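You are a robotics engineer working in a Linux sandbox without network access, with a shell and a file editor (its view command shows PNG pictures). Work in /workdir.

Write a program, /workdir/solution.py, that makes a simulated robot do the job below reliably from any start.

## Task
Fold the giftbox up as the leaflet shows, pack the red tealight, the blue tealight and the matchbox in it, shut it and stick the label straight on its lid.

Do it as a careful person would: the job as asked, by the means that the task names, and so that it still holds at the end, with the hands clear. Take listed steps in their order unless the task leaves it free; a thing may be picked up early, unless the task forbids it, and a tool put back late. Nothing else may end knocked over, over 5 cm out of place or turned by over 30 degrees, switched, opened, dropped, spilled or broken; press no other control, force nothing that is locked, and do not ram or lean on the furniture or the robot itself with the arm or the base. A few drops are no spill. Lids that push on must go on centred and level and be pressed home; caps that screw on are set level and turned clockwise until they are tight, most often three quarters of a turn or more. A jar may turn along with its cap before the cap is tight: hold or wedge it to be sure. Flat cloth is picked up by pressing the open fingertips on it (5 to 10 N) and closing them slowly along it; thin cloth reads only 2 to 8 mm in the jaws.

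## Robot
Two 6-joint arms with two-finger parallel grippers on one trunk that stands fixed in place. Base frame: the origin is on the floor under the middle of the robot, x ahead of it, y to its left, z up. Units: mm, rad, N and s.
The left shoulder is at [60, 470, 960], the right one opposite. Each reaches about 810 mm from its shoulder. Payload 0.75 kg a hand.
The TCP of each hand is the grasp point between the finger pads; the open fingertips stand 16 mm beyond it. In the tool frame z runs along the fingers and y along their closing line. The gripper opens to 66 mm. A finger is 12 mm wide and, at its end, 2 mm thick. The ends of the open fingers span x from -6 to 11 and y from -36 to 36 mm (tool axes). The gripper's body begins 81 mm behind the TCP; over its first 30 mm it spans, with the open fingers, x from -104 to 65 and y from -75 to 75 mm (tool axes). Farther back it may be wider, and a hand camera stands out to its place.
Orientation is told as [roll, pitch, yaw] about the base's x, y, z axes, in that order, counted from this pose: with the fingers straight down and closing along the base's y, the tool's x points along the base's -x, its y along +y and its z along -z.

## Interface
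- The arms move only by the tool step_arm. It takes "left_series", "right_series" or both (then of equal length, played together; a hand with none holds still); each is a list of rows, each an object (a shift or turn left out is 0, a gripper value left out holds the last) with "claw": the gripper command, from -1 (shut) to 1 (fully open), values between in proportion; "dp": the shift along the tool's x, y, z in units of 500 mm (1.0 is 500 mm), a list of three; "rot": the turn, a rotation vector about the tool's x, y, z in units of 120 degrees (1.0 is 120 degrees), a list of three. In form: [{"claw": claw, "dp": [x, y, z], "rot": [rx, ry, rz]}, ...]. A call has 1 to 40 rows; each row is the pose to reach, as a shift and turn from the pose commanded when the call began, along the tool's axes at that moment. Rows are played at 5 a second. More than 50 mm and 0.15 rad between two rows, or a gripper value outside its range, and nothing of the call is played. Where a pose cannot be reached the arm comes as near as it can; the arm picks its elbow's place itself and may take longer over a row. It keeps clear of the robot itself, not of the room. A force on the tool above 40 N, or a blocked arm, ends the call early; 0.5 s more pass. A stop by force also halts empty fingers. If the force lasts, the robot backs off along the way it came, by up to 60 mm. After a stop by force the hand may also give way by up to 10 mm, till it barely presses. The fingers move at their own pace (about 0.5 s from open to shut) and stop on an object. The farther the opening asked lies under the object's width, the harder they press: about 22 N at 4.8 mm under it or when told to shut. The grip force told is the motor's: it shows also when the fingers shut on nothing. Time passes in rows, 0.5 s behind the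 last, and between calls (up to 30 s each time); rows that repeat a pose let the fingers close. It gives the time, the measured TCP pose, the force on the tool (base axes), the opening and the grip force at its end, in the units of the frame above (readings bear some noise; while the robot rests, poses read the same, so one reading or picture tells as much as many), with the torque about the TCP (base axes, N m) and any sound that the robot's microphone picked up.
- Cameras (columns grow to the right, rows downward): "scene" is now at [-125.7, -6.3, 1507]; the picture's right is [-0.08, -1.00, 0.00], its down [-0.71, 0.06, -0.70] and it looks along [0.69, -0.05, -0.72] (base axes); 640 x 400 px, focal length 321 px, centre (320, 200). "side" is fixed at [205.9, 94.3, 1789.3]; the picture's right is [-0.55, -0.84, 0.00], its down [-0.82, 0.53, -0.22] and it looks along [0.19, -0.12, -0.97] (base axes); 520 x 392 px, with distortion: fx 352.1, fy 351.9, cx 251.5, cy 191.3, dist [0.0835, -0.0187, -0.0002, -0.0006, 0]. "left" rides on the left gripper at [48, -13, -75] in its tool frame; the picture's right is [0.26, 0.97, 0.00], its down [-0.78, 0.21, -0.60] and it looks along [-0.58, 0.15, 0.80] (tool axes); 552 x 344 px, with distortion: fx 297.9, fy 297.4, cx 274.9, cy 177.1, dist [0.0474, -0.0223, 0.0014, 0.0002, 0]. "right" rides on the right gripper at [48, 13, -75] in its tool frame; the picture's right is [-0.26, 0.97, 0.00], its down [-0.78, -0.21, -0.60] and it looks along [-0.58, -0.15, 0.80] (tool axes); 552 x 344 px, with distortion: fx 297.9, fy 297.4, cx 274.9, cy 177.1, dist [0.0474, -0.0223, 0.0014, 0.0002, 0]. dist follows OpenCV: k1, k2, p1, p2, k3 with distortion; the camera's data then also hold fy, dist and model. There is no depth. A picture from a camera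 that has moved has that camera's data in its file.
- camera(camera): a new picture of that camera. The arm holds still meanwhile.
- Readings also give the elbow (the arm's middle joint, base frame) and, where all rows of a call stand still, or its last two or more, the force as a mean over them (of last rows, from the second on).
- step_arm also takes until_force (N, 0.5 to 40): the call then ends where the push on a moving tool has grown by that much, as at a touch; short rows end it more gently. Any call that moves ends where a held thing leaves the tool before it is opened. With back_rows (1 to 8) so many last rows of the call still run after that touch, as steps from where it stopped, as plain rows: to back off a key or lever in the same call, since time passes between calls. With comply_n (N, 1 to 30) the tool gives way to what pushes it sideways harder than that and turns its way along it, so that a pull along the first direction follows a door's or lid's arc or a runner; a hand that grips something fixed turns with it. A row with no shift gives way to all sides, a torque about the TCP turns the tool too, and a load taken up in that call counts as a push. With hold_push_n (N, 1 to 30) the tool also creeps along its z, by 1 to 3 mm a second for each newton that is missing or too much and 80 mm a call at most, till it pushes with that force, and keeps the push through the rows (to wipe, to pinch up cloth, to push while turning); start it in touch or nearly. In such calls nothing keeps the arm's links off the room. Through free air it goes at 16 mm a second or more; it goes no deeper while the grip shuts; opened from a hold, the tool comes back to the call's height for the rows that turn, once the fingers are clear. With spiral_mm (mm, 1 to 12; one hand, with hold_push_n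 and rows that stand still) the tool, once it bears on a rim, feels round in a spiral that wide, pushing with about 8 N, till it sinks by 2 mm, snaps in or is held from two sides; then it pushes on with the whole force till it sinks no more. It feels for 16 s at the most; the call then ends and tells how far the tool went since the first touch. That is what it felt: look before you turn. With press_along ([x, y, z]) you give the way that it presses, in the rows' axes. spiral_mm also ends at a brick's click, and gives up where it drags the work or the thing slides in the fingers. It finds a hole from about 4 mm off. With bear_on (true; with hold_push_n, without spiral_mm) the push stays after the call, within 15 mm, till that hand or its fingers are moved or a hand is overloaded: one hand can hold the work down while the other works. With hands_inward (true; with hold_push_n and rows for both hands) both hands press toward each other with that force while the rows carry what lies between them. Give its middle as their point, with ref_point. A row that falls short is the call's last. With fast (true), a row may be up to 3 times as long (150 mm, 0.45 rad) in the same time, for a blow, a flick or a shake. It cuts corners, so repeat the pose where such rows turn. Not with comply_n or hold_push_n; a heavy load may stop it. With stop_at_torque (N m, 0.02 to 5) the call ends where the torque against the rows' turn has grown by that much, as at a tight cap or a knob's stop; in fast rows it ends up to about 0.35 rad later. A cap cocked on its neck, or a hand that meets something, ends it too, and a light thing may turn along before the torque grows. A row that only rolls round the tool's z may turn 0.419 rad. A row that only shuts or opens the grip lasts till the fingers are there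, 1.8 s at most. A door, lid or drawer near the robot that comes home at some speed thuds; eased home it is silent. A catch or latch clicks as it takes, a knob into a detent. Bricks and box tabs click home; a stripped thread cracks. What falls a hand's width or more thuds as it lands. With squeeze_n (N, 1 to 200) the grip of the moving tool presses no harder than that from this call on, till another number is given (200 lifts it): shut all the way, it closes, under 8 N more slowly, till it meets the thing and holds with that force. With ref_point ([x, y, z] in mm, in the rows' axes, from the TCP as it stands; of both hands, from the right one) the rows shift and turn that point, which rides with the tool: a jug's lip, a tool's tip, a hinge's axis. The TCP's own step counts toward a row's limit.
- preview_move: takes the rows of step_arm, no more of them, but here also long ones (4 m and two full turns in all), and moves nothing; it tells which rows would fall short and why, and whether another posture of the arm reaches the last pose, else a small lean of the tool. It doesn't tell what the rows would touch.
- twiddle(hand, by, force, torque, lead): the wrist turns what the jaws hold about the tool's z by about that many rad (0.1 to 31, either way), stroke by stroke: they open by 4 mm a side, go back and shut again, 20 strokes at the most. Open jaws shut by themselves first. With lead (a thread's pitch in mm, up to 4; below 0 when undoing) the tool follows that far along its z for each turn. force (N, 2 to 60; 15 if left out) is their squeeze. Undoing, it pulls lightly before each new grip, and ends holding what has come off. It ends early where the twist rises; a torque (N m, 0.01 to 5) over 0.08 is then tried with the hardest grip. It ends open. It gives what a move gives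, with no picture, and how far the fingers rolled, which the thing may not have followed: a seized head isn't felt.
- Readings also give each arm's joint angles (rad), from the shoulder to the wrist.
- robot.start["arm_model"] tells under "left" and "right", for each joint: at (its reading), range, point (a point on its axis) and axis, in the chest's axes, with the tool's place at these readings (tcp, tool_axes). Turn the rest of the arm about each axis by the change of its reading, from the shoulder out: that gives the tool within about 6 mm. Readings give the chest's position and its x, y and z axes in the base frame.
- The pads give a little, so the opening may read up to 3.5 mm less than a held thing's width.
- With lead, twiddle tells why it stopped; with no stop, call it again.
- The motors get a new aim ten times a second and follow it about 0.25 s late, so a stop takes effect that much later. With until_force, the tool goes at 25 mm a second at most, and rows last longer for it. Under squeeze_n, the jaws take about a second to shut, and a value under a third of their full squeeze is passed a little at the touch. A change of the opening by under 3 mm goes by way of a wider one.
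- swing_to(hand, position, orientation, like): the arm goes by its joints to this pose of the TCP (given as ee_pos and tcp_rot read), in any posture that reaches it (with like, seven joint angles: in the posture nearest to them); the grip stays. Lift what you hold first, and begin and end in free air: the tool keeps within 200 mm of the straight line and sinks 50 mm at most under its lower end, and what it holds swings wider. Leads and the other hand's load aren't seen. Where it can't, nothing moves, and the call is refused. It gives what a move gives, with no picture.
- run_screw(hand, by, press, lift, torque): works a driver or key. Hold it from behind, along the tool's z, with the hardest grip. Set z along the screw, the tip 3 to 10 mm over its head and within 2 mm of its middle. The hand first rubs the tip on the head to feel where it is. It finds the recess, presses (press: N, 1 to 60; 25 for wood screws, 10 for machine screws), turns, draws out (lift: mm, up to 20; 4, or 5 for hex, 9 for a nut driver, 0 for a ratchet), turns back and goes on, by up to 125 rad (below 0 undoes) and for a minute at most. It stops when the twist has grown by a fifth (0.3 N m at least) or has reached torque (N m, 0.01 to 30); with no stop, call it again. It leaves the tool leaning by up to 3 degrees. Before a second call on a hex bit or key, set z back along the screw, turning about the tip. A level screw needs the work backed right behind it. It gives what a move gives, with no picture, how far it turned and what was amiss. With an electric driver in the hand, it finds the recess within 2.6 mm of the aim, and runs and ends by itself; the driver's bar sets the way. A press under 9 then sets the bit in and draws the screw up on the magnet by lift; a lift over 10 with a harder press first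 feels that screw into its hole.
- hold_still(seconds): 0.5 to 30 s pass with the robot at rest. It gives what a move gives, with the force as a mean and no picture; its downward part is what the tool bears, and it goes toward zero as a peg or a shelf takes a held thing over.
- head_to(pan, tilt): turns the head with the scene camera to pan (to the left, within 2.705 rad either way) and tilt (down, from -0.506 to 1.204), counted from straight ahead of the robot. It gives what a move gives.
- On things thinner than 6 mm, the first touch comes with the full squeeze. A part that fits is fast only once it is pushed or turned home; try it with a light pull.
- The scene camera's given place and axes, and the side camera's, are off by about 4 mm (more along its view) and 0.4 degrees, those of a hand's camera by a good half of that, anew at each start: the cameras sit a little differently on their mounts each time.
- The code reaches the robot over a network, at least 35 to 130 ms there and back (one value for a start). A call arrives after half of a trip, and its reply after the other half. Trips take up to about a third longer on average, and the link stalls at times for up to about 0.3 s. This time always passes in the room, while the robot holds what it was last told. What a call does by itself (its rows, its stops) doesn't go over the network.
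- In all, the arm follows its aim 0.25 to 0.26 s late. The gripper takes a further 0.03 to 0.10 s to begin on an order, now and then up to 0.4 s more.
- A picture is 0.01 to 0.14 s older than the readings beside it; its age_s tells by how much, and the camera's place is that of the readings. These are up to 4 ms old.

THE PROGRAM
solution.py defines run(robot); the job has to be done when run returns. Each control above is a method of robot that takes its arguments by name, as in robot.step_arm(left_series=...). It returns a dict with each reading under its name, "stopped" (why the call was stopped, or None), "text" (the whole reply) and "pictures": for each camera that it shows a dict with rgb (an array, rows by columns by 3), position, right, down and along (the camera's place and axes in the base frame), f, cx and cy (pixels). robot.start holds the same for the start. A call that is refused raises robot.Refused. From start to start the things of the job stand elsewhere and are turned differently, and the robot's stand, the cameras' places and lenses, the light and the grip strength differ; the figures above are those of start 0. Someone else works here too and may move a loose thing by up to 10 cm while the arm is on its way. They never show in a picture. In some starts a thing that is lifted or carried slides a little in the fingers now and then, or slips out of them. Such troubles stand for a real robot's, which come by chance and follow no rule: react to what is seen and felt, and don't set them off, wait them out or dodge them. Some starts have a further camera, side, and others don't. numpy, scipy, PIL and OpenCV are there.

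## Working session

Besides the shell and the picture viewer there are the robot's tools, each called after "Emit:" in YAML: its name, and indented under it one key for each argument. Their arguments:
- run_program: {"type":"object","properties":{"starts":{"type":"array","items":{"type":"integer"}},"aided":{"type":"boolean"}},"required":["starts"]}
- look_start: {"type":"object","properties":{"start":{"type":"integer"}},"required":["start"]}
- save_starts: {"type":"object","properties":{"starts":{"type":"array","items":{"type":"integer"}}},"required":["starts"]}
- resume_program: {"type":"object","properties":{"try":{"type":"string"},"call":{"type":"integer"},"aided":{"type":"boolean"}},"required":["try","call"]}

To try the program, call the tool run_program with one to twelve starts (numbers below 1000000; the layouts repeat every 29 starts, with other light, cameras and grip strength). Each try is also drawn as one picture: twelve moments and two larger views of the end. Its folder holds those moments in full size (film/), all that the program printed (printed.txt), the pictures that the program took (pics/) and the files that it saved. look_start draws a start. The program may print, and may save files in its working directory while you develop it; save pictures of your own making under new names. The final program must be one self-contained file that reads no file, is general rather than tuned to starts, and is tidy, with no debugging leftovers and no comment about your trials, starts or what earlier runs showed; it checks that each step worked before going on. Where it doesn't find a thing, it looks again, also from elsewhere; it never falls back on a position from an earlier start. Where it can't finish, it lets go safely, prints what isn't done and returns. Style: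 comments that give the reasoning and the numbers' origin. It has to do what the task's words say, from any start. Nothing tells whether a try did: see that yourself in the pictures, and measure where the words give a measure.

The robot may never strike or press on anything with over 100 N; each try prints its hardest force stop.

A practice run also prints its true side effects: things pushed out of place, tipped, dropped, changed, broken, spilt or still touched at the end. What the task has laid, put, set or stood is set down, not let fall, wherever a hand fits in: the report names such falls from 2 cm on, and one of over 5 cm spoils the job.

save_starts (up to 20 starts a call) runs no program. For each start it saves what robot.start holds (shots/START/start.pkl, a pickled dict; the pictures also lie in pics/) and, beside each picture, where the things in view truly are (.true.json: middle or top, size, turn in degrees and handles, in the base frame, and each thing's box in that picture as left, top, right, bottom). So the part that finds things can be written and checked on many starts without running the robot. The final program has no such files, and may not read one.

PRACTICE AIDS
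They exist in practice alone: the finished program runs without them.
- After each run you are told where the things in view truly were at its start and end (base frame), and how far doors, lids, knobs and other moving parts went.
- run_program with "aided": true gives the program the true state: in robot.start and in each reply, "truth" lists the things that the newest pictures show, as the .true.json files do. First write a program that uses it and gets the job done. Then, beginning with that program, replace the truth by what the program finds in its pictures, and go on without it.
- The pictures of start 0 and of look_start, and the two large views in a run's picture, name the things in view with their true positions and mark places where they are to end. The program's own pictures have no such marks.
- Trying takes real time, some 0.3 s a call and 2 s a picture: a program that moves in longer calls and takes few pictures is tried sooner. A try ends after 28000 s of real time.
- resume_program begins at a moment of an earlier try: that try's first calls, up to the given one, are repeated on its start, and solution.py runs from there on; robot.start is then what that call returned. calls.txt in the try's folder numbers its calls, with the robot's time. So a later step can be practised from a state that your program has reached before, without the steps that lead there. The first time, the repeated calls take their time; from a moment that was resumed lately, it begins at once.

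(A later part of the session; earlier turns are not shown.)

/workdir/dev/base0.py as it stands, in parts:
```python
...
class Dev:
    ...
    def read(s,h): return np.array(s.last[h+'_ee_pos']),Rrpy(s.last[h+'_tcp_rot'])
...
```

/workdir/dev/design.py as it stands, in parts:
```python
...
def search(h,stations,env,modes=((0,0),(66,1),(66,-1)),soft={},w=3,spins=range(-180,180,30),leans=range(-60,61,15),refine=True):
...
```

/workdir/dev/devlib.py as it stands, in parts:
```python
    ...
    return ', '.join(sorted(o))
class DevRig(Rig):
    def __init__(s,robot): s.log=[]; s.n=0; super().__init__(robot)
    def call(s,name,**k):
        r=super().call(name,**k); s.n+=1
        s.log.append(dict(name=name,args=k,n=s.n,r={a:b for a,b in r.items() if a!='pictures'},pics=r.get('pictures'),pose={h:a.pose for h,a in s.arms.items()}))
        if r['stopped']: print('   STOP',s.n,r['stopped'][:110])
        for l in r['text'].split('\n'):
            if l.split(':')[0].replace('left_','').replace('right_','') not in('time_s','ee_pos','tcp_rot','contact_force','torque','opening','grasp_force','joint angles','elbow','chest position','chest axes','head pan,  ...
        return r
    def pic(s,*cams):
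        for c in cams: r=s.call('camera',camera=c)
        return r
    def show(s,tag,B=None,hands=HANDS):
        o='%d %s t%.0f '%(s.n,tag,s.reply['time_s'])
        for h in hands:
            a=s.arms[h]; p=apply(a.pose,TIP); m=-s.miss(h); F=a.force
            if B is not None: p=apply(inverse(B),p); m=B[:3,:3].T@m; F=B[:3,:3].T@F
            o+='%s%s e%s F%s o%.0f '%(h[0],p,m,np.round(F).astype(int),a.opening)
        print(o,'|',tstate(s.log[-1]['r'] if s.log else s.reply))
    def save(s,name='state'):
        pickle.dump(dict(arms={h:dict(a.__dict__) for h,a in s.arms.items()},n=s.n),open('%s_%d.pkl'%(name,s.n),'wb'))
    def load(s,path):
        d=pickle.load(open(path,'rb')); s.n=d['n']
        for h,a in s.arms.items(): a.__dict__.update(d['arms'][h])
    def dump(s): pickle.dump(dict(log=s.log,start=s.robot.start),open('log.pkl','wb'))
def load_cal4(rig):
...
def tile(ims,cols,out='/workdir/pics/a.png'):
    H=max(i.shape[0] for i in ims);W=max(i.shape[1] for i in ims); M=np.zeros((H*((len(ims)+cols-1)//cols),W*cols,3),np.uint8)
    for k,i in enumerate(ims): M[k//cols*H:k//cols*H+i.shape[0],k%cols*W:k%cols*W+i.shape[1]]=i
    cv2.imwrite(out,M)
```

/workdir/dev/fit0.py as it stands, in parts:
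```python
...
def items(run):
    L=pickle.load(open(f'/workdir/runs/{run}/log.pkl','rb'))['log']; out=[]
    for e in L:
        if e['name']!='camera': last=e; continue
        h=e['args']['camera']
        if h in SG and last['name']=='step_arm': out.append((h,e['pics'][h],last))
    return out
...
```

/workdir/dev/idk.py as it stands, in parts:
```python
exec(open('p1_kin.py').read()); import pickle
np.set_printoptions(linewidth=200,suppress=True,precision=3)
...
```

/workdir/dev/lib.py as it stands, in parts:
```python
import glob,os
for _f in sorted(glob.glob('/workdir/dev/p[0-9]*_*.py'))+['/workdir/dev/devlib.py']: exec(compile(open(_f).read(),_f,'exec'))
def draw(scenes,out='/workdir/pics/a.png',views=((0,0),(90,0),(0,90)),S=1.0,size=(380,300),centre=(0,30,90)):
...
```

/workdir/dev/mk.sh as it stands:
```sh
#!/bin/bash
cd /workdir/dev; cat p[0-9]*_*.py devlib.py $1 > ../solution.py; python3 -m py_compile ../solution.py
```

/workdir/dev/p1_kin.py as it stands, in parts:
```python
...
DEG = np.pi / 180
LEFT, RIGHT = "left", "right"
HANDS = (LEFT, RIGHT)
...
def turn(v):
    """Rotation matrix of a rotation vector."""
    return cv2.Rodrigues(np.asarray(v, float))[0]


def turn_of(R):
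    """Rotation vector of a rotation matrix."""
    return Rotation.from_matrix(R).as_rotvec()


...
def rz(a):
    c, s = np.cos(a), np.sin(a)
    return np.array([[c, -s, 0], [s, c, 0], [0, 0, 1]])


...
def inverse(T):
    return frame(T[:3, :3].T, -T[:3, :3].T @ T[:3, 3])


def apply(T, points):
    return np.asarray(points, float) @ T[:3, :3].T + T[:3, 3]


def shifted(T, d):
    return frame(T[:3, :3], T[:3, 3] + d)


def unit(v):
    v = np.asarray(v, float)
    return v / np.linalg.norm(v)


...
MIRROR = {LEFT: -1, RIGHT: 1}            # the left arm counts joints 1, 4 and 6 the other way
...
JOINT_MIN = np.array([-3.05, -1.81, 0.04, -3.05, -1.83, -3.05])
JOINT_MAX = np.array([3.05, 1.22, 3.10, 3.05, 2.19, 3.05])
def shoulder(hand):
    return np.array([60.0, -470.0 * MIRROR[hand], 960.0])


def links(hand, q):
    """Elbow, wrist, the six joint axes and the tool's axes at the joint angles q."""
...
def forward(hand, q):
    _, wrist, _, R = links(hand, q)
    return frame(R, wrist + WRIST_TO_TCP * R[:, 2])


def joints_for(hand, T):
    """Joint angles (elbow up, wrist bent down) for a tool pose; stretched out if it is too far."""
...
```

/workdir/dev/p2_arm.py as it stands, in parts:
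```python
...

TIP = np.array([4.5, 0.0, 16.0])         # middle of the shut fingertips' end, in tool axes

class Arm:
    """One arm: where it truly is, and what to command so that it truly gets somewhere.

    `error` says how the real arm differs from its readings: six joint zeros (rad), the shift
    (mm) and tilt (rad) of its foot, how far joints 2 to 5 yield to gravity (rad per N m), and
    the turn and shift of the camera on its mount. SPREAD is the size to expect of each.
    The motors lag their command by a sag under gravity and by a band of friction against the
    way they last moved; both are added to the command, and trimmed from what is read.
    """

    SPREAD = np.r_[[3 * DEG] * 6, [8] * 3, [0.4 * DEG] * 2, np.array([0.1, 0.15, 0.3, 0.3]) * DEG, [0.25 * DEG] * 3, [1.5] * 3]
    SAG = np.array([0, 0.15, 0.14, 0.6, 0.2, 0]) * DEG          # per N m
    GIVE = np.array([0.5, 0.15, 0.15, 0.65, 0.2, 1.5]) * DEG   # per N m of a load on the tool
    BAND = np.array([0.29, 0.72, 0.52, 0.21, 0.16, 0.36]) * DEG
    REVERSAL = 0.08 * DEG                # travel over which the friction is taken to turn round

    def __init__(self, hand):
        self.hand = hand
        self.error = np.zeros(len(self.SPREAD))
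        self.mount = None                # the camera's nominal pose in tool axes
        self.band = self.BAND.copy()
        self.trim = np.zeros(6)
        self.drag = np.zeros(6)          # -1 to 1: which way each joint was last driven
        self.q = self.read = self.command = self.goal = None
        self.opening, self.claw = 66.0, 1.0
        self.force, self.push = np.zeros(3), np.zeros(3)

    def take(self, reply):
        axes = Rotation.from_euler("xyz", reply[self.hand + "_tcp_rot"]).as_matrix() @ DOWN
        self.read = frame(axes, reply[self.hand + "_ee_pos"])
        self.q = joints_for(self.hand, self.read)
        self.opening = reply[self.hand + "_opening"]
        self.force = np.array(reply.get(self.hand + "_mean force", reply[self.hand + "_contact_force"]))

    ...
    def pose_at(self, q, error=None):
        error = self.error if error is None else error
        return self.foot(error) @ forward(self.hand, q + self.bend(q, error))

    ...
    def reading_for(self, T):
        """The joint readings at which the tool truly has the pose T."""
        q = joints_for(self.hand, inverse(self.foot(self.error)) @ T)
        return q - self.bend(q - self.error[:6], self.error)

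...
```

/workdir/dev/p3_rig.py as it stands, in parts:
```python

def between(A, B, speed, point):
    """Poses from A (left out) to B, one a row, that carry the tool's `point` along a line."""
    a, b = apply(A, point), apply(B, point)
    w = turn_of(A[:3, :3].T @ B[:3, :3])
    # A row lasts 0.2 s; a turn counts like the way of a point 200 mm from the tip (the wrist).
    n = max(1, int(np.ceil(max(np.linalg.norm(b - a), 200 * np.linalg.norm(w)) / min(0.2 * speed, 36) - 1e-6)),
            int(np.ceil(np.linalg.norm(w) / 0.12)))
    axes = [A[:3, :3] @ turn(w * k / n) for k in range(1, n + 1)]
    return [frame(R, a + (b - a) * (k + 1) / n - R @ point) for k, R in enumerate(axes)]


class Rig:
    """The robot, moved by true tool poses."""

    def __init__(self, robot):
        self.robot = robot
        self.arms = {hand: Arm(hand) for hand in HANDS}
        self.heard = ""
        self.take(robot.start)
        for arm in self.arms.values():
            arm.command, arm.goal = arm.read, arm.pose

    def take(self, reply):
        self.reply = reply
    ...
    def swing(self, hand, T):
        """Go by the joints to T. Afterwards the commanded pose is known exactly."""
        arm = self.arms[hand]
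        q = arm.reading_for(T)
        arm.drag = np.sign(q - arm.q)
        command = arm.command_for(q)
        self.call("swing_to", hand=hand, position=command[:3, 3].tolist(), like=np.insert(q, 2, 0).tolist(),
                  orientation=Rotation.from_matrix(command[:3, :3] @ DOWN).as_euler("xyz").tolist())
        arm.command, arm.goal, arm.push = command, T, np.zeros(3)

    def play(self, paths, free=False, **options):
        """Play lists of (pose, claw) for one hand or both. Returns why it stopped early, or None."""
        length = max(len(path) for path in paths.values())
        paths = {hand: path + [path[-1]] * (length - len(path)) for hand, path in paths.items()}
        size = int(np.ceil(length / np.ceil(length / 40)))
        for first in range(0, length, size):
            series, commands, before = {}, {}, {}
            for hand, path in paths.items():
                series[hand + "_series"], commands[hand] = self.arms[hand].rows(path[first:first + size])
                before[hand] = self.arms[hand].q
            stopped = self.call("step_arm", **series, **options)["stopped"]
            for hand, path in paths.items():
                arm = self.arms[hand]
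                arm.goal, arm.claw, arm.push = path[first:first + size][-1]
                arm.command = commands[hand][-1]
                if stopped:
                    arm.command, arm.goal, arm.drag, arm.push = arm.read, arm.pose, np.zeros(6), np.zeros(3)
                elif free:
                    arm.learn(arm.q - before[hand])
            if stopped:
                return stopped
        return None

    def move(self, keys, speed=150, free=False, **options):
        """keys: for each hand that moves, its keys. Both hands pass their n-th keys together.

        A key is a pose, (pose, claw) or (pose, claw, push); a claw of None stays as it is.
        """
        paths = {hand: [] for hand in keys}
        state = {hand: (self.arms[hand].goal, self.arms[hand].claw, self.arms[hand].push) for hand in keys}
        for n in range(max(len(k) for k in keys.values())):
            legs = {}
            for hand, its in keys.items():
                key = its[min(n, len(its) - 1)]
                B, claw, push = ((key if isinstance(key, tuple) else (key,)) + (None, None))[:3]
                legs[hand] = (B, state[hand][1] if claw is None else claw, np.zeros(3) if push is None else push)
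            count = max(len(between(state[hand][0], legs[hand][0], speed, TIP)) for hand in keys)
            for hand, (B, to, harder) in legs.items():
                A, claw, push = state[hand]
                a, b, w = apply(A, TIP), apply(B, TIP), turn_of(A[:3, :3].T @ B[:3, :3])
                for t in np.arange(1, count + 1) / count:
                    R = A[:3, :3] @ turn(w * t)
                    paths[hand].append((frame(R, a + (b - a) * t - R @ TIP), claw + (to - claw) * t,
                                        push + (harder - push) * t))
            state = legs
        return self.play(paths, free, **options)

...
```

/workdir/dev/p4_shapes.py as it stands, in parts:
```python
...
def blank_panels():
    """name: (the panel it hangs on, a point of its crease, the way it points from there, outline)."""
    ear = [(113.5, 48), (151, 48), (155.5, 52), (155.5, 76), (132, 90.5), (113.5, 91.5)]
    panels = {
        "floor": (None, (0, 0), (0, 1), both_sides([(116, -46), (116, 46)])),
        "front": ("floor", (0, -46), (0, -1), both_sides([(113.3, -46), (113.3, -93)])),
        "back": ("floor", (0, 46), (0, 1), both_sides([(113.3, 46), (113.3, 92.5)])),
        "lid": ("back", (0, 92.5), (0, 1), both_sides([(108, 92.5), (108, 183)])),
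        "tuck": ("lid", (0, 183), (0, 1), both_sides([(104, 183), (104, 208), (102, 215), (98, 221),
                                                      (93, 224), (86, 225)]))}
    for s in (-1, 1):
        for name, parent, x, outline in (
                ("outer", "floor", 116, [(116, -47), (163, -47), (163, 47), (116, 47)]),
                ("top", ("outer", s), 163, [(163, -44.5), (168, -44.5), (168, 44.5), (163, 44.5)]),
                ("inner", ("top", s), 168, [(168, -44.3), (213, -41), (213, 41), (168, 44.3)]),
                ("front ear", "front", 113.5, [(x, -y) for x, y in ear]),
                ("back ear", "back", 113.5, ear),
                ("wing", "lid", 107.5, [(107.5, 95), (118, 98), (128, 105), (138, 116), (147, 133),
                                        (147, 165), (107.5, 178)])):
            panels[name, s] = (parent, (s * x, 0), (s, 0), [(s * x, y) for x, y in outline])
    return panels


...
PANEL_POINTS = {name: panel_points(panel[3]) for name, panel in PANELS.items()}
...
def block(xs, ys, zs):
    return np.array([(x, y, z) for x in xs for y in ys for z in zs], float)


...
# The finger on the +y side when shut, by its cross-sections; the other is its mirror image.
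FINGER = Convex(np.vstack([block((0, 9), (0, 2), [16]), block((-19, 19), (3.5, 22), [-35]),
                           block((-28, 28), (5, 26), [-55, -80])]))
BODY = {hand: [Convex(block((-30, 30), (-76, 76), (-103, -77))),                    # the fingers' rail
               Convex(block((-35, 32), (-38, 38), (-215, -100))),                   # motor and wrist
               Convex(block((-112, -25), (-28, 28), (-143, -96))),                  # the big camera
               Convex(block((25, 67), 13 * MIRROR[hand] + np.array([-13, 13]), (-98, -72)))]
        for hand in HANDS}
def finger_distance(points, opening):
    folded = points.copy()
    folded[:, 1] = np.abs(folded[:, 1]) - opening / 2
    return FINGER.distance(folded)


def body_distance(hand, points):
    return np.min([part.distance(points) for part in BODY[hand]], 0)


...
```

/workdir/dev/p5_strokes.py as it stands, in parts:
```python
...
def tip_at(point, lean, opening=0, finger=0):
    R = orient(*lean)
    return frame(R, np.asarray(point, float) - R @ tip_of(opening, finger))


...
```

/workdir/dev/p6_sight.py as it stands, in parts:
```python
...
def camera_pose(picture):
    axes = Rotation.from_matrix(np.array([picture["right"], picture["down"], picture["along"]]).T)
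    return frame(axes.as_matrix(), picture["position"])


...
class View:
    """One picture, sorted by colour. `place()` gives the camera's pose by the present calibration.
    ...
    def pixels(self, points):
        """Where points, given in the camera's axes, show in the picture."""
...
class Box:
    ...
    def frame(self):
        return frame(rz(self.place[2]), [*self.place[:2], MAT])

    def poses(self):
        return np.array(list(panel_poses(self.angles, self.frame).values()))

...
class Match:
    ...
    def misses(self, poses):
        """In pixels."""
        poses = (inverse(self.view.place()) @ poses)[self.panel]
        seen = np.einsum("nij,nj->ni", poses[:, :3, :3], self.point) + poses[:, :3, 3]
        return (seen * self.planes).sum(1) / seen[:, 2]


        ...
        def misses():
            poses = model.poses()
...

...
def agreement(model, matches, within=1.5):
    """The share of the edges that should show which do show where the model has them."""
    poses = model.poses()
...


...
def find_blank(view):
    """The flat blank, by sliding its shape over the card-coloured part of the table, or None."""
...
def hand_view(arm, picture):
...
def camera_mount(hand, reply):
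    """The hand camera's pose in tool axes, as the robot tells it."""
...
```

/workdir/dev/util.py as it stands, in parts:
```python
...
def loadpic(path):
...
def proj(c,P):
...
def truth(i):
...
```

View /workdir/pics/a.png

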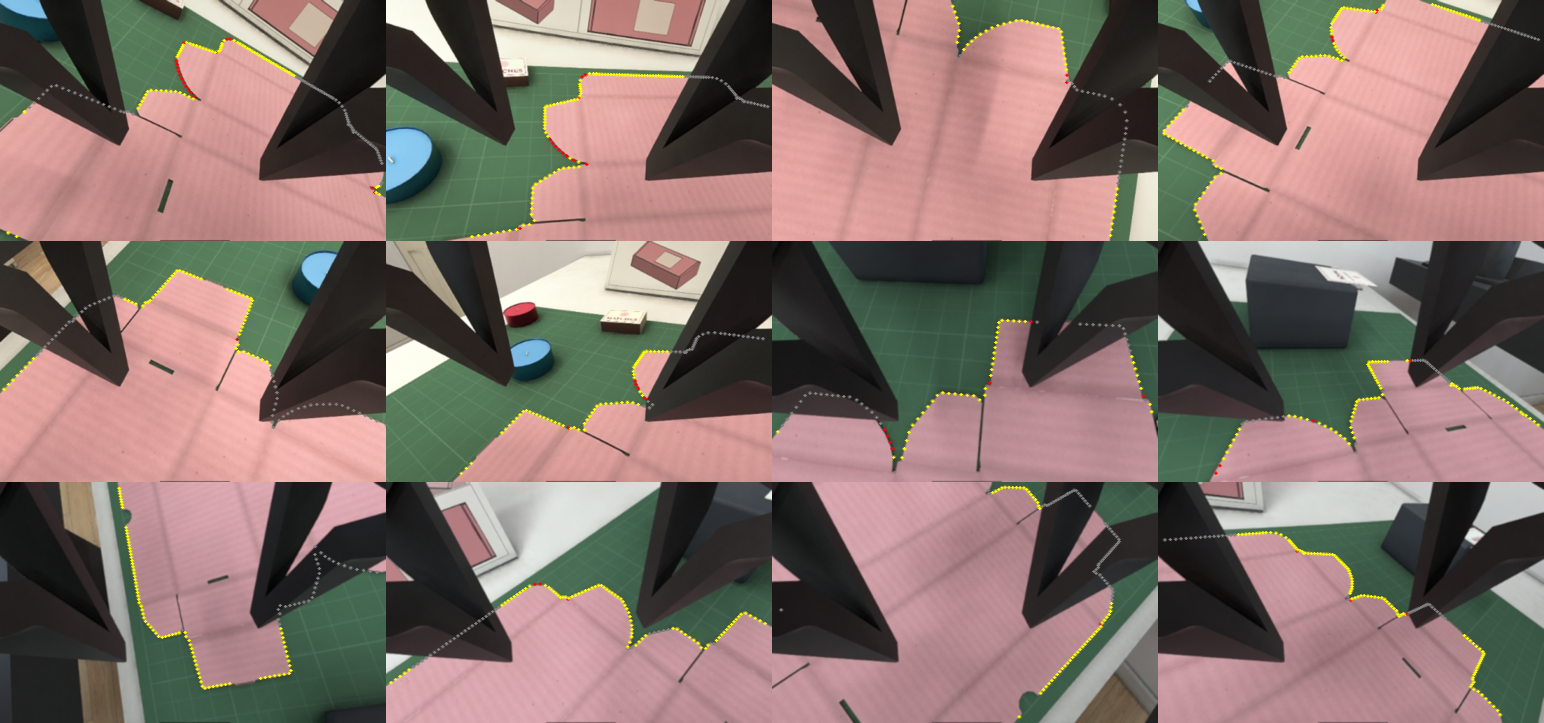

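```bash
cd /workdir/dev; sed -i 's/\[0.25 \* DEG\] \* 3, \[1.5\] \* 3\]/[0.25 * DEG] * 3, 1.5, 1.5, 3.5]/' p2_arm.py; cat > t.py <<'E'
from lib import *
D=pickle.load(open('/workdir/runs/005_start4/log.pkl','rb')); L=D['log']; st=pickle.load(open('../shots/4/start.pkl','rb'))
box=Box((339,-50,-90*DEG)); ims=[]; acc={}
for h in HANDS:
    arm=Arm(h); arm.mount=camera_mount(h,st); V=[];Q=[]
    for e in L:
        if e['name']!='camera': last=e; continue
        if e['args']['camera']==h and last['name']=='step_arm':
            arm.take(last['r']); V.append(hand_view(arm,e['pics'][h])); Q.append(arm.q.copy())
    U=[(arm.error,np.zeros(21),arm.SPREAD)]
    for k in(1,2,3,5,9): fit(box,V[:k],U,(60,40,25,15,8,4) if k<3 else (25,10,4))
    M=fit(box,V,U,(10,5,5)); print(arm.error[15:18]/DEG,arm.error[18:],arm.opening)
    for m in M:
        P=box.poses(); r=m.misses(P); out=np.array([RIM_OUTWARD[np.flatnonzero((RIM_PANEL==a)&(abs(RIM_POINT[:,:2]-p[:2]).sum(1)<1e-6))[0]] for a,p in zip(m.panel,m.point)])
        keep=m.point.copy(); m.point=keep+out; r1=m.misses(P); m.point=keep
        for a,p,x,y,w in zip(m.panel,keep,r,r1,m.weight):
            if w>0 and abs(y-x)>1: acc.setdefault((str(NAMES[a][0] if isinstance(NAMES[a],tuple) else NAMES[a]),round(abs(p[0])),round(p[1])),[]).append((-x/(y-x),p[2]))
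    v=V[8]; C=inverse(arm.mount@frame(turn(arm.error[15:18]),arm.error[18:21])); S=4
    im=cv2.resize(v.rgb.astype(np.uint8)[:,:,::-1],None,fx=S,fy=S,interpolation=cv2.INTER_CUBIC); im=(255*(im/255)**.6).astype(np.uint8)
    for s in(1,-1):
        c=(FINGER.corners+[0,arm.opening/2,0])*[1,s,1]; uv=(v.pixels(apply(C,c[:8]))+.5)*S-.5
        for a,b in((0,1),(1,3),(3,2),(2,0),(0,4),(1,5),(2,6),(3,7)): cv2.line(im,tuple(uv[a].astype(int)),tuple(uv[b].astype(int)),(0,255,255),1)
        p=uv[:4].mean(0).astype(int); ims.append(im[max(0,p[1]-170):p[1]+260,p[0]-190:p[0]+190][::-1,::-1])
tile(ims,4)
rows=[(k,np.median([a for a,z in v if z>0] or [np.nan]),np.median([a for a,z in v if z==0] or [np.nan]),len(v)) for k,v in acc.items() if len(v)>3]
g={}
for k,a,b,n in rows: g.setdefault(k[0],[]).append('%d,%d:%.1f/%.1f'%(k[1],k[2],a,b))
for k,v in g.items(): print(k,' '.join(sorted(v)[::1 if k in('wing',) else 3]))
E
OMP_NUM_THREADS=1 python3 t.py
```

```text
[-0.2 -0.  -0. ] [-1.4 -0.3  0.9] 65.8
[-0.4 -0.1 -0.1] [-0.7  1.  -4.9] 66.3
outer 157,-47:0.1/0.3 161,47:-0.0/-0.4
top 166,-44:-0.7/-0.4
inner 170,-44:-0.4/nan 174,44:-0.5/-0.9 182,-43:-0.2/nan 186,43:-0.5/-0.8 195,-42:-0.1/nan 199,42:-0.5/-0.8 207,-41:0.0/nan 211,41:-0.4/-0.3 213,-23:0.4/0.5 213,-35:0.4/nan 213,18:0.5/0.6 213,31:0.4/0.6
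front ear 116,-91:0.0/nan 130,-91:-0.2/nan 142,-84:-0.6/nan 153,-50:-0.1/nan 156,-58:0.0/0.1 156,-70:0.0/0.0
back ear 116,91:0.1/-0.0 130,91:-0.1/-0.4 142,84:-0.4/-0.4 153,50:0.1/0.0 156,58:0.3/nan 156,70:0.3/nan
wing 109,177:0.7/nan 110,96:-0.2/-0.2 113,176:0.7/1.1 115,97:0.2/-0.9 117,175:0.6/1.0 120,99:0.1/-0.9 121,173:0.5/0.8 123,102:0.1/-0.7 125,172:0.5/0.7 126,104:-0.1/-0.8 129,171:0.3/0.5 130,107:-0.4/-1.0 133,110:-0.5/-1.0 133,170:0.2/0.4 136,114:-0.9/-1.3 137,168:0.1/0.3 139,118:-0.9/-1.4 141,122:-0.4/-0.8 141,167:-0.0/0.2 144,127:-0.3/-0.6 145,166:-0.1/0.1 146,131:-0.2/-0.4 147,135:0.0/-0.1 147,139:0.0/-0.0 147,143:0.0/0.1 147,147:0.0/0.0 147,151:0.0/0.1 147,155:0.0/0.1 147,159:0.0/0.1 147,163:0.0/0.1
tuck 100,218:-1.7/-1.6 104,189:0.2/-0.1 104,202:0.1/-0.2 16,225:0.1/nan 32,225:0.2/nan 40,225:0.1/nan 56,225:-0.1/nan 68,225:-0.3/nan 8,225:0.0/nan 90,224:-1.2/nan
front 103,-93:-0.0/nan 14,-93:0.0/nan 26,-93:0.0/nan 38,-93:0.1/nan 51,-93:0.0/nan 63,-93:0.0/nan 75,-93:0.1/nan 87,-93:0.0/nan 99,-93:0.0/nan
back 111,92:0.9/1.1
lid 106,183:0.1/nan
```

View /workdir/pics/a.png

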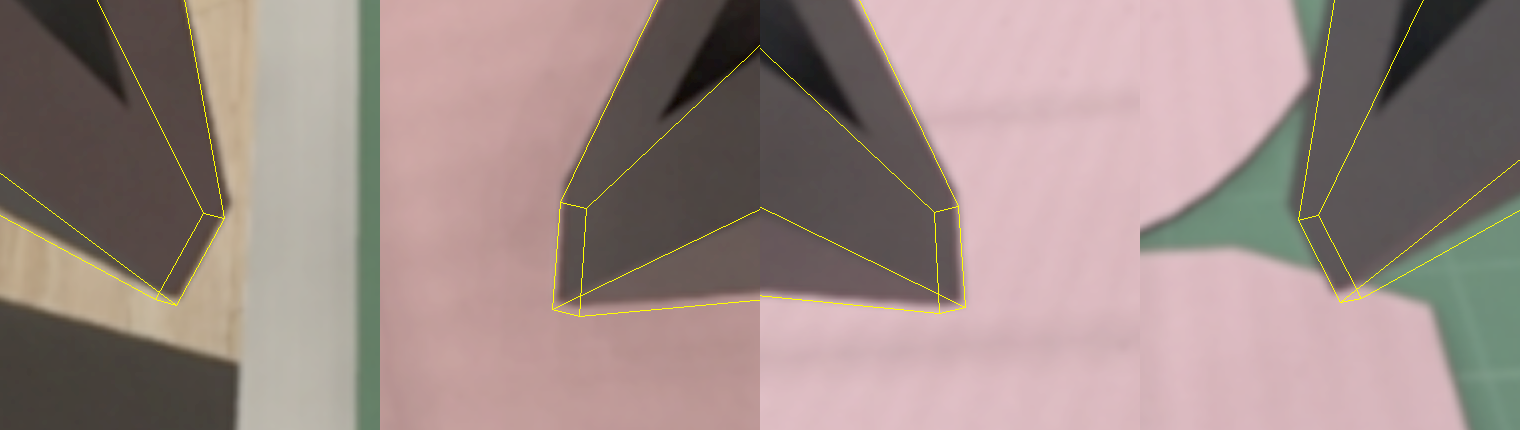

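```bash
cd /workdir/dev; python3 - <<'E'
s=open('p4_shapes.py').read()
s=s.replace("[(113.3, 46), (113.3, 92.5)]","[(113.3, 46), (113.3, 93)]")
s=s.replace("""[(104, 183), (104, 208), (102, 215), (98, 221),
                                                      (93, 224), (86, 225)]""","""[(104, 183), (104, 207), (101, 214), (97, 219.5),
                                                      (92, 223), (85, 225)]""")
s=s.replace("[(168, -44.3), (213, -41), (213, 41), (168, 44.3)]","[(168, -44), (213.4, -40.8), (213.4, 40.8), (168, 44)]")
s=s.replace("[(163, -44.5), (168, -44.5), (168, 44.5), (163, 44.5)]","[(163, -44), (168, -44), (168, 44), (163, 44)]")
s=s.replace("(128, 105), (138, 116), (147, 133),","(128, 105.5), (137.5, 117), (147, 133.5),").replace("(107.5, 178)])","(107.5, 178.8)])").replace("(155.5, 76), (132, 90.5)","(155.5, 75.5), (132, 90.2)")
s=s.replace("block((0, 9), (0, 2), [16])","block((-1, 8.5), (0, 2), [16])")
open('p4_shapes.py','w').write(s)
s=open('p2_arm.py').read().replace("TIP = np.array([4.5, 0.0, 16.0])","TIP = np.array([3.8, 0.0, 16.0])"); open('p2_arm.py','w').write(s)
E
cat > t.py <<'E'
from lib import *
from util import truth,loadpic,proj
ims=[]
for k in('matchbox','label'):
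  for i in(0,1,2,5,11,14,20,23,25,4):
    c=loadpic(f'../shots/{i}/pics/000_scene.png'); u,v=proj(c,truth(i)[k]['centre']).astype(int); r=19 if k=='matchbox' else 38
    ims.append(cv2.resize(c['rgb'][v-r:v+r,u-r:u+r,::-1],(152,152),interpolation=cv2.INTER_CUBIC))
for k in('matchbox','label','blue tealight'):
  n=0
  for i in range(29):
    for h in HANDS:
        c=loadpic(f'../shots/{i}/pics/000_{h}.png'); P=np.array(truth(i)[k]['centre']); u,v=proj(c,P).astype(int); d=(P-c['position'])@c['along']; r=int(300*(45 if k!='label' else 90)/max(d,50))
        if d>50 and r<u<552-r and r<v<344-r and n<10 and c['rgb'][v-3:v+3,u-3:u+3].mean()>110: n+=1; ims.append(cv2.resize(c['rgb'][v-r:v+r,u-r:u+r,::-1][::-1,::-1],(152,152),interpolation=cv2.INTER_CUBIC))
  ims+=[np.zeros((152,152,3),np.uint8)]*(10-n)
tile(ims,10)
E
python3 t.py; grep -h -A12 '"label\|feeder' ../shots/7/pics/*.true.json | grep -o '{"name": "[a-z ]*\(label\|feeder\)[^}]*}' | sort -u
```

```text
{"name": "label feeder", "centre": [395.0, -405.0, 785.0], "size": [120.0, 118.0, 75.0], "yaw": -90.0, "tilt": 0, "foot_top_z": [748.0, 823.0], "box": [-11, 32, 180, 181]}
{"name": "label feeder", "centre": [395.0, -405.0, 785.0], "size": [120.0, 118.0, 75.0], "yaw": -90.0, "tilt": 0, "foot_top_z": [748.0, 823.0], "box": [424, 154, 483, 199]}
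{"name": "label feeder", "centre": [395.0, -405.0, 785.0], "size": [120.0, 118.0, 75.0], "yaw": -90.0, "tilt": 0, "foot_top_z": [748.0, 823.0], "box": [69, 187, 138, 246]}
{"name": "label feeder", "centre": [395.0, -405.0, 785.0], "size": [120.0, 118.0, 75.0], "yaw": -90.0, "tilt": 0, "foot_top_z": [748.0, 823.0]}
{"name": "label", "centre": [343.0, -405.0, 823.0], "size": [75.0, 62.0, 0.0], "yaw": -90.0, "tilt": 0, "foot_top_z": [823.0, 824.0], "box": [-11, 15, 100, 112]}
{"name": "label", "centre": [343.0, -405.0, 823.0], "size": [75.0, 62.0, 0.0], "yaw": -90.0, "tilt": 0, "foot_top_z": [823.0, 824.0], "box": [445, 175, 479, 194]}
{"name": "label", "centre": [343.0, -405.0, 823.0], "size": [75.0, 62.0, 0.0], "yaw": -90.0, "tilt": 0, "foot_top_z": [823.0, 824.0], "box": [86, 178, 123, 205]}
{"name": "label", "centre": [343.0, -405.0, 823.0], "size": [75.0, 62.0, 0.0], "yaw": -90.0, "tilt": 0, "foot_top_z": [823.0, 824.0]}
```

View /workdir/pics/a.png

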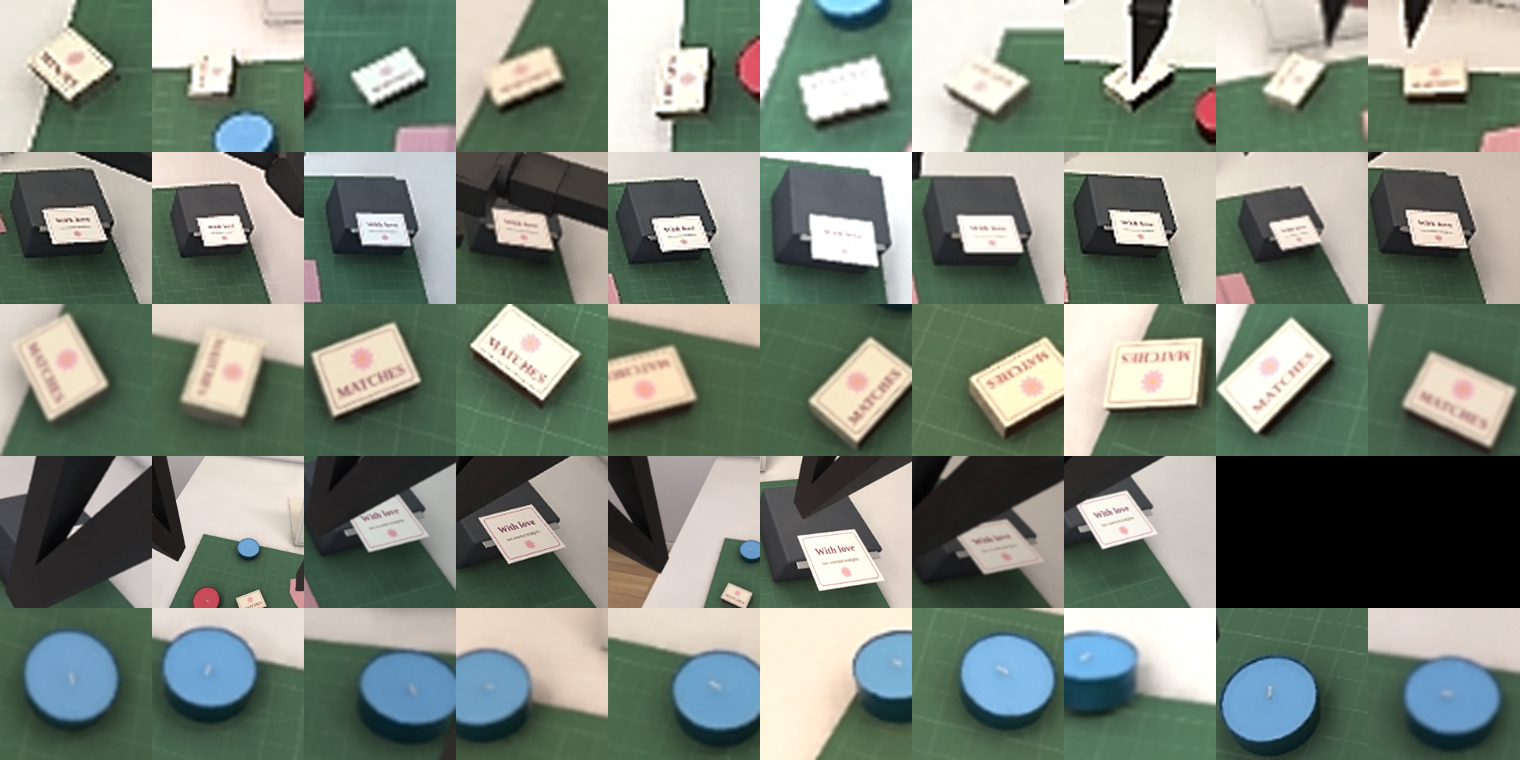

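```bash
cd /workdir/dev; python3 - <<'E'
s=open('p3_rig.py').read()
a=s.index('def between'); b=s.index('class Rig')
s=s[:a]+'''def rows_between(A, B, speed):
    """Rows needed from A to B. A row lasts 0.2 s; a turn counts like the way of the wrist, 200 mm away."""
    way = np.linalg.norm(apply(B, TIP) - apply(A, TIP))
    angle = np.linalg.norm(turn_of(A[:3, :3].T @ B[:3, :3]))
    return max(1, int(np.ceil(max(max(way, 200 * angle) / min(0.2 * speed, 36), angle / 0.12) - 1e-6)))


def blend(A, B, share):
    """The pose that far from A to B, with the fingertips on a straight line."""
    R = A[:3, :3] @ turn(share * turn_of(A[:3, :3].T @ B[:3, :3]))
    return frame(R, (1 - share) * apply(A, TIP) + share * apply(B, TIP) - R @ TIP)


'''+s[b:]
s=s.replace("count = max(len(between(state[hand][0], legs[hand][0], speed, TIP)) for hand in keys)","count = max(rows_between(state[hand][0], legs[hand][0], speed) for hand in keys)")
a=s.index("                a, b, w = apply(A, TIP)"); b=s.index("            state = legs")
s=s[:a]+'''                paths[hand] += [(blend(A, B, t), claw + (to - claw) * t, push + (harder - push) * t)
                                for t in np.arange(1, count + 1) / count]
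'''+s[b:]
s=s.replace('''            stopped = self.call("step_arm", **series, **options)["stopped"]
''','''            reply = self.call("step_arm", **series, **options)
            stopped = reply["stopped"]
''')
s=s.replace('''                if stopped:
                    arm.command,''','''                if stopped or hand + " hand out of reach" in reply["text"]:
                    stopped, arm.adrift = stopped or "out of reach", True
                    arm.command,''')
s=s.replace("arm.command, arm.goal, arm.push = command, T, np.zeros(3)","arm.command, arm.goal, arm.push, arm.adrift = command, T, np.zeros(3), False")
s=s.replace('''            arm.command, arm.goal = arm.read, arm.pose
''','''            arm.command, arm.goal = arm.read, arm.pose
            arm.mount = camera_mount(arm.hand, robot.start)
''')
open('p3_rig.py','w').write(s)
s=open('p2_arm.py').read()
s=s.replace("        self.opening, self.claw = 66.0, 1.0\n","        self.adrift = True               # the commanded pose is known only roughly\n        self.opening, self.claw = 66.0, 1.0\n")
open('p2_arm.py','w').write(s)
E
cat > p7_room.py <<'E'


# ---------------------------------------------------------------- keeping clear of things

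TABLE = MAT - 8                          # the board is 8 mm thick
DECK = np.array([180.0, 833.0])          # x and z of the front edge of the robot's own platform
LEAFLET_X = 720.0                        # the leaflet stands beyond this
FOREARM_RADIUS = 42.0


def shell(xs, ys, zs, step=12.0):
    """Points all over a block's faces."""
    axes = [np.linspace(a, b, int((b - a) / step) + 2) for a, b in (xs, ys, zs)]
    points = np.stack(np.meshgrid(*axes), -1).reshape(-1, 3)
    return points[((points == points.min(0)) | (points == points.max(0))).any(1)]


BODY_SHELL = {hand: np.vstack([shell(*zip(part.corners.min(0), part.corners.max(0)), 20) for part in BODY[hand]])
              for hand in HANDS}
FINGER_SHELL = np.vstack([np.linspace(FINGER.corners[k], FINGER.corners[n], 6)
                          for k, n in ((0, 4), (1, 5), (2, 6), (3, 7), (4, 8), (5, 10), (6, 12), (7, 14))])


def hand_shell(hand, opening):
    finger = FINGER_SHELL + [0, opening / 2, 0]
    return np.vstack([finger, finger * [1, -1, 1], BODY_SHELL[hand]])


def segment_distance(points, a, b):
    share = np.clip((points - a) @ (b - a) / ((b - a) @ (b - a)), 0, 1)
    return np.linalg.norm(points - a - share[:, None] * (b - a), axis=1)


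def strain(arm, T):
    """0 if the arm takes the pose with ease; grows as it nears a limit, to 1 at the limit and on."""
    q = arm.reading_for(T)
    short = np.linalg.norm(arm.pose_at(q)[:3, 3] - T[:3, 3])
    # A straight wrist (joint 5 at 0) or a stretched elbow (joint 3 at 2.94) makes the joints race.
    margins = np.r_[q - JOINT_MIN, JOINT_MAX - q, q[4] - 0.12, 2.75 - q[2], 2.4 - abs(q[3])]
    return max(0, 1 - (margins.min() - 0.08) / 0.15) + max(0, short - 1)


class Room:
    """What a hand could run into: the box, the things on the table, the robot's platform, the other arm."""

    def __init__(self, arms):
        self.arms = arms
        self.box = None
        self.solids = {}                 # name: points on its surface

    def obstacles(self, hand, box=True, other=True, without=()):
        clouds = [points for name, points in self.solids.items() if name not in without]
        if box and self.box is not None:
            clouds += [apply(pose, PANEL_POINTS[name][::2]) for name, pose in zip(NAMES, self.box.poses())
                       if name not in without]
        if other:
            arm = self.arms[LEFT if hand == RIGHT else RIGHT]
            clouds.append(apply(arm.goal, hand_shell(arm.hand, 33 * (arm.claw + 1))))
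            elbow, wrist, axes, _ = links(arm.hand, joints_for(arm.hand, arm.goal))
            ring = FOREARM_RADIUS * np.array([turn(axes[3] * k * np.pi / 4) @ axes[2] for k in range(8)])
            clouds.append((np.linspace(elbow, wrist + 30 * unit(wrist - elbow), 14)[:, None] + ring).reshape(-1, 3))
        return np.vstack(clouds + [np.zeros((1, 3))]).astype(np.float32)

    def gap(self, hand, T, opening, obstacles, ground=True):
        """The least distance (mm) of hand and forearm from the obstacles and the fixed surroundings."""
        local = ((obstacles - T[:3, 3]) @ T[:3, :3]).astype(np.float32)
        near = local[(np.abs(local - [-20, 0, -100]) < [135, 120, 160]).all(1)]
        gaps = [40.0]
        if len(near):
            gaps += [finger_distance(near, opening).min(), body_distance(hand, near).min()]
        elbow, wrist, _, _ = links(hand, joints_for(hand, T))
        gaps.append(segment_distance(obstacles, elbow, wrist).min() - FOREARM_RADIUS)
        outside = hand_shell(hand, opening)
        points = apply(T, outside)
        gaps += [LEAFLET_X - points[:, 0].max(), (points[0 if ground else len(FINGER_SHELL) * 2:, 2] - MAT).min()]
        # The robot minds its platform by its readings, the hand meets it by its true pose.
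        read = apply(forward(hand, self.arms[hand].reading_for(T)), outside)
        gaps.append(np.max(np.vstack([points, read])[:, ::2] - DECK, axis=1).min() - 10)
        return min(gaps)

    def route(self, hand, goal, opening, obstacles, margin=18.0):
        """Poses from where the hand is to the goal: away, across by the joints, and in."""
        arm = self.arms[hand]

        def cost(poses):
            gaps = np.array([self.gap(hand, T, opening, obstacles) for T in poses])
            return (np.maximum(0, margin - gaps) ** 2).sum() + 300 * np.maximum(0, 2 - gaps).sum()

        def exits(T):
            found = []
            outward, up = np.array([0, -MIRROR[hand], 0]), np.array([0, 0, 1])
            for way in (0 * up, 40 * up, 90 * up, 160 * up, -50 * T[:3, 2], 70 * outward, 70 * outward + 60 * up,
                        -70 * T[:3, 2] + 70 * up, 130 * outward + 120 * up):
                count = int(np.linalg.norm(way) / 12) + 1
                poses = [shifted(T, way * k / count) for k in range(count + 1)]
                if not way.any() or strain(arm, poses[-1]) < 1:
                    found.append((cost(poses[1:]) * way.any() + 0.3 * np.linalg.norm(way), poses))
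            return found

        def across(A, B):
            a, b = arm.reading_for(A), arm.reading_for(B)
            count = int(np.abs(b - a) @ [500, 450, 350, 150, 200, 80] / 25) + 2
            return [A] + [arm.pose_at(q) for q in np.linspace(a, b, count + 1)[1:-1]] + [B]

        best, entries = (np.inf, None), exits(goal)
        for ends, away, back in sorted(((a[0] + b[0], a[1], b[1]) for a in exits(arm.goal) for b in entries),
                                       key=lambda choice: choice[0]):
            if ends >= best[0]:
                break
            middle = across(away[-1], back[-1])
            total = ends + cost(middle[1:-1]) + 2 * len(middle)
            if total < best[0]:
                best = (total, [away[-1]] + middle[1:-1] + [back[-1], goal])
        return best[1]
E
cat > p8_hands.py <<'E'


# ---------------------------------------------------------------- moving about and looking

class Unfinished(Exception):
    """The job cannot go on."""


def side_hand(side):
    return RIGHT if side > 0 else LEFT


def mirrored(lean, side):
    """Leans are written for the right hand on the box's right side."""
    return np.array([side * lean[0], lean[1], side * lean[2]], float)


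AHEAD = rz(-90 * DEG)                    # box axes when its front faces the robot
AT_REST = (330, 360, MAT + 190), (15, 0, 20)        # fingertips (x, outward, z) and lean of an idle hand

# Fingertips (from the middle of the blank) and leans for calibrating: from high up to low down,
# with the turns of the wrist that the folding needs.
CALIBRATION = [((90, -30, 150), (10, 15, 0)), ((150, 0, 110), (10, 0, 85)), ((110, 50, 70), (15, 5, 170)),
               ((100, 0, 50), (35, 5, 130)), ((90, 20, 50), (38, 12, 70)), ((110, -20, 45), (35, 10, 0)),
               ((120, 0, 45), (5, -18, -45)), ((150, -70, 50), (-8, 22, 25))]


class Worker(Rig):
    """The robot, with what it knows of the room."""

    def __init__(self, robot):
        super().__init__(robot)
        self.room = Room(self.arms)
        self.head_error = np.zeros(6)

    @property
    def box(self):
        return self.room.box

    def travel(self, hand, T, claw=None, speed=260, without=()):
        """Through free air to T; the jaws go to `claw` once the hand has drawn away."""
        arm = self.arms[hand]
        claw = arm.claw if claw is None else claw
        opening = 33 * (max(claw, arm.claw) + 1)
        keys = self.room.route(hand, T, opening, self.room.obstacles(hand, without=without))
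        if arm.adrift:
            self.move({hand: [keys[0]]})
            self.swing(hand, keys[0])
        paths = [(arm.goal, arm.claw, np.zeros(3))]
        # Thin the keys out to rows of even pace.
        dense = [blend(A, B, (k + 1) / n) for A, B in zip([arm.goal] + keys, keys)
                 for n in [rows_between(A, B, 20)] for k in range(n)]
        away = rows_between(arm.goal, keys[0], 20)
        for k, (pose, after) in enumerate(zip(dense, dense[1:] + [None])):
            if after is None or rows_between(paths[-1][0], after, speed) > 1 or k == away - 1:
                paths.append((pose, claw if k >= away else arm.claw, np.zeros(3)))
        return self.play({hand: paths[1:]}, free=True)

    def rest(self, hand):
        (x, y, z), lean = AT_REST
        side = MIRROR[hand]
        self.travel(hand, frame(AHEAD, (x, -side * y, z)) @ tip_at((0, 0, 0), mirrored(lean, side)), 1)

    def eased(self, hand, T, margin):
        """T, drawn toward the shoulder until it is in easy reach and raised until it is clear."""
        obstacles = self.room.obstacles(hand)
        for _ in range(25):
            if strain(self.arms[hand], T) > 0.3:
                T = shifted(T, 12 * unit((shoulder(hand) - T[:3, 3]) * [1, 1, 0]))
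            elif self.room.gap(hand, T, 66, obstacles) < margin:
                T = shifted(T, [0, 0, 10])
        return T

    def view(self, camera):
        picture = self.call("camera", camera=camera)["pictures"][camera]
        if camera in HANDS:
            return hand_view(self.arms[camera], picture)
        given = camera_pose(picture)
        return View(picture, lambda: given @ frame(turn(self.head_error[:3]), self.head_error[3:]))

    def calibrate(self, hand):
        """Learn the arm's errors from how the flat blank shows in its camera."""
        arm, side, views = self.arms[hand], MIRROR[hand], []
        middle = frame(AHEAD, apply(self.box.frame, [0, 66, 0]))
        for n, ((x, y, z), lean) in enumerate(CALIBRATION):
            T = middle @ tip_at((side * x, y, z), mirrored(lean, side))
            self.travel(hand, self.eased(hand, T, 35 if n < 2 else 20), 1)
            views.append(self.view(hand))
            reading = arm.reading_for(arm.goal)
            matches = fit(self.box, views, [(arm.error, np.zeros(21), arm.SPREAD)],
                          (70, 50, 35, 25, 15, 8, 4) if n < 2 else (25, 12, 6, 4))
            arm.goal = arm.pose_at(reading)
            self.note("cal", hand, n, "%.2f" % agreement(self.box, matches[-1:]))
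        return agreement(self.box, matches)

    def note(self, *words):
        pass
E
python3 - <<'E'
s=open('/workdir/dev/devlib.py').read()
s=s.replace("class DevRig(Rig):","class DevRig(Worker):")
s=s.replace("s.log.append(dict(name=name,args=k,n=s.n,r={a:b for a,b in r.items() if a!='pictures'},pics=r.get('pictures'),pose={h:a.pose for h,a in s.arms.items()}))",
"""s.log.append(dict(name=name,n=s.n,r={a:b for a,b in r.items() if a!='pictures'}))
        for t in r.get('truth',[]): s.truth[short(t['name'])]=t; t['n']=s.n
        if name=='camera': pickle.dump(dict(cam=k['camera'],pic=r['pictures'][k['camera']],arms=s.arms,head=s.head_error,truth=s.truth,box=s.box),open('view_%03d.pkl'%s.n,'wb'))""")
s=s.replace("s.log=[]; s.n=0; super()","s.log=[]; s.n=0; s.truth={short(t['name']):dict(t,n=0) for t in robot.start.get('truth',[])}; super()")
a=s.index("    def save(s"); b=s.index("    def dump(s)")
s=s[:a]+'''    def note(s,*w): print('  ',s.n,*w)
    def save(s,name='state'):
        d={k:v for k,v in s.__dict__.items() if k not in('robot','log','reply') and not callable(v)}
        pickle.dump(d,open('%s_%d.pkl'%(name,s.n),'wb')); print('SAVED',name,s.n)
    def load(s,path):
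        s.__dict__.update(pickle.load(open(path,'rb')))
'''+s[b:]
s+='''
import sys,types,copyreg
_m=types.ModuleType('devsol'); sys.modules['devsol']=_m
for _k,_v in list(globals().items()):
    if isinstance(_v,type) and _v.__module__==globals().get('__name__','builtins'): _v.__module__='devsol'; setattr(_m,_k,_v)
def true_things(g):
    T=g.truth
    if 'label' in T: g.room.solids['feeder']=apply(frame(rz(T['label']['yaw']*DEG),(*T['label']['centre'][:2],MAT)),np.vstack([shell((-60,60),(-7,111),(0,75)),shell((-38,38),(-31,0),(70,77))]))
    for k in('red tealight','blue tealight','matchbox'):
        if k in T: g.room.solids[k]=shell((-25,25),(-25,25),(0,22))+[*T[k]['centre'][:2],MAT]
'''
open('/workdir/dev/devlib.py','w').write(s)
E
cat > e20.py <<'E'
def run(robot):
    g=DevRig(robot); true_things(g); t0=time.process_time()
    for h in HANDS: g.rest(h)
    g.call('head_to',pan=0,tilt=0.88); v=g.view('scene'); g.room.box=find_blank(v); true_things(g); print(g.box.place[:2],g.box.place[2]/DEG,g.truth['giftbox']['centre'])
    for h in HANDS:
        print(h,g.calibrate(h),g.arms[h].error[:6]/DEG,g.arms[h].error[6:9],g.arms[h].error[18:],'cpu',time.process_time()-t0); g.show('cal'); g.rest(h)
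    g.save()
    arm=g.arms[RIGHT]
    for lean in((0,0,0),(0,0,90),(0,0,180),(0,-40,0),(0,-40,180),(0,-20,90),(45,0,90),(40,0,0)):
        for z in(10,):
            rows=[];Ts=[]
            for x in np.arange(400,200,-5.):
                T=frame(AHEAD,(x,-80,MAT))@tip_at((0,0,z),lean); Ts.append(T); st=inverse(arm.command)@T
                rows.append(dict(dp=(st[:3,3]/500).tolist(),rot=(turn_of(st[:3,:3])/(120*DEG)).tolist()))
            txt=robot.preview_move(right_series=rows)['text']; import re
            m=re.search(r'row (\\d+)',txt) or re.search('row ([0-9]+)',txt); k=int(m.group(1))-1 if m else -1
            P=apply(Ts[k],hand_shell(RIGHT,66)); d=np.max(P[:,::2]-DECK,1); print(lean,k,'gap %.0f'%d.min(),P[d.argmin()],hand_shell(RIGHT,66)[d.argmin()],txt[:200].replace('\n',' ') if lean==(0,0,0) else '')
E
./mk.sh e20.py; cat > t.py <<'E'
from lib import *
st=pickle.load(open('../shots/4/start.pkl','rb'))
class Fake:
    start=st
g=DevRig(Fake()); pickle.loads(pickle.dumps(g.arms)); g.room.box=Box((339,-50,-90*DEG))
def play(p,free=False):
    for h,x in p.items(): print(h,len(x),[int(g.room.gap(h,a[0],66,g.room.obstacles(h))) for a in x]); g.arms[h].goal=x[-1][0]
g.play=play
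for a in g.arms.values(): a.adrift=False
t0=time.time()
for h in HANDS: g.rest(h)
for h in HANDS[1:]:
  side=MIRROR[h]; middle = frame(AHEAD, apply(g.box.frame, [0, 66, 0]))
  for n, ((x, y, z), lean) in enumerate(CALIBRATION):
    T = middle @ tip_at((side * x, y, z), mirrored(lean, side)); T2=g.eased(h,T,20); print(T2[:3,3]-T[:3,3],g.arms[h].reading_for(T2)); g.travel(h,T2,1)
print(time.time()-t0)
E
OMP_NUM_THREADS=1 python3 t.py
```

```text
left 9 [40, 40, 40, 40, 40, 40, 40, 40, 40]
right 8 [40, 40, 40, 40, 40, 40, 40, 40]
[0. 0. 0.] [0.7 0.5 1.4 0.3 1.4 0.6]
right 8 [40, 40, 40, 40, 40, 40, 40, 40]
[0. 0. 0.] [ 0.6  0.3  1.7  0.2  1.  -1. ]
right 15 [40, 40, 40, 40, 40, 40, 40, 40, 40, 40, 40, 40, 40, 40, 40]
[0. 0. 0.] [ 0.6  0.6  1.5  0.3  1.  -2.6]
right 16 [40, 40, 40, 40, 40, 40, 40, 40, 40, 40, 40, 40, 40, 40, 40, 40]
[0. 0. 0.] [ 0.5  0.5  1.8  0.9  0.8 -2.4]
right 8 [40, 40, 40, 37, 36, 33, 31, 28]
[0. 0. 0.] [ 0.5  0.6  1.6  0.9  1.  -1.3]
right 11 [28, 31, 31, 33, 36, 35, 34, 32, 30, 28, 28]
[ 0.  0. 10.] [ 0.5  0.5  1.9  0.9  0.9 -0.2]
right 12 [28, 26, 26, 25, 25, 26, 26, 26, 27, 26, 27, 26]
[0. 0. 0.] [ 0.8  0.4  1.9 -0.3  0.5  1.8]
right 11 [26, 23, 21, 18, 17, 18, 19, 21, 23, 26, 29]
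[0. 0. 0.] [0.7 0.6 1.6 0.1 1.3 0.2]
right 15 [29, 28, 28, 29, 30, 29, 28, 27, 27, 28, 30, 32, 35, 38, 39]
6.880212068557739
```

```bash
cd /workdir/dev; python3 - <<'E'
s=open('p7_room.py').read()
s=s.replace('''        best, entries = (np.inf, None), exits(goal)
''','''        direct = across(arm.goal, goal)
        if cost(direct[1:-1]) == 0:
            return direct
        best, entries = (np.inf, None), exits(goal)
''')
open('p7_room.py','w').write(s)
s=open('p1_kin.py').read()
open('p1_kin.py','w').write(s)
E
./mk.sh e20.py; sed -i 's#cat p\[0-9\]#(echo "import os; os.environ[\\"OMP_NUM_THREADS\\"]=os.environ[\\"OPENBLAS_NUM_THREADS\\"]=\\"1\\""; cat p[0-9]#; s#\$1 >#$1) >#' mk.sh; ./mk.sh e20.py; head -3 ../solution.py
```

```text
import os; os.environ["OMP_NUM_THREADS"]=os.environ["OPENBLAS_NUM_THREADS"]="1"
import cv2
import numpy as np
```

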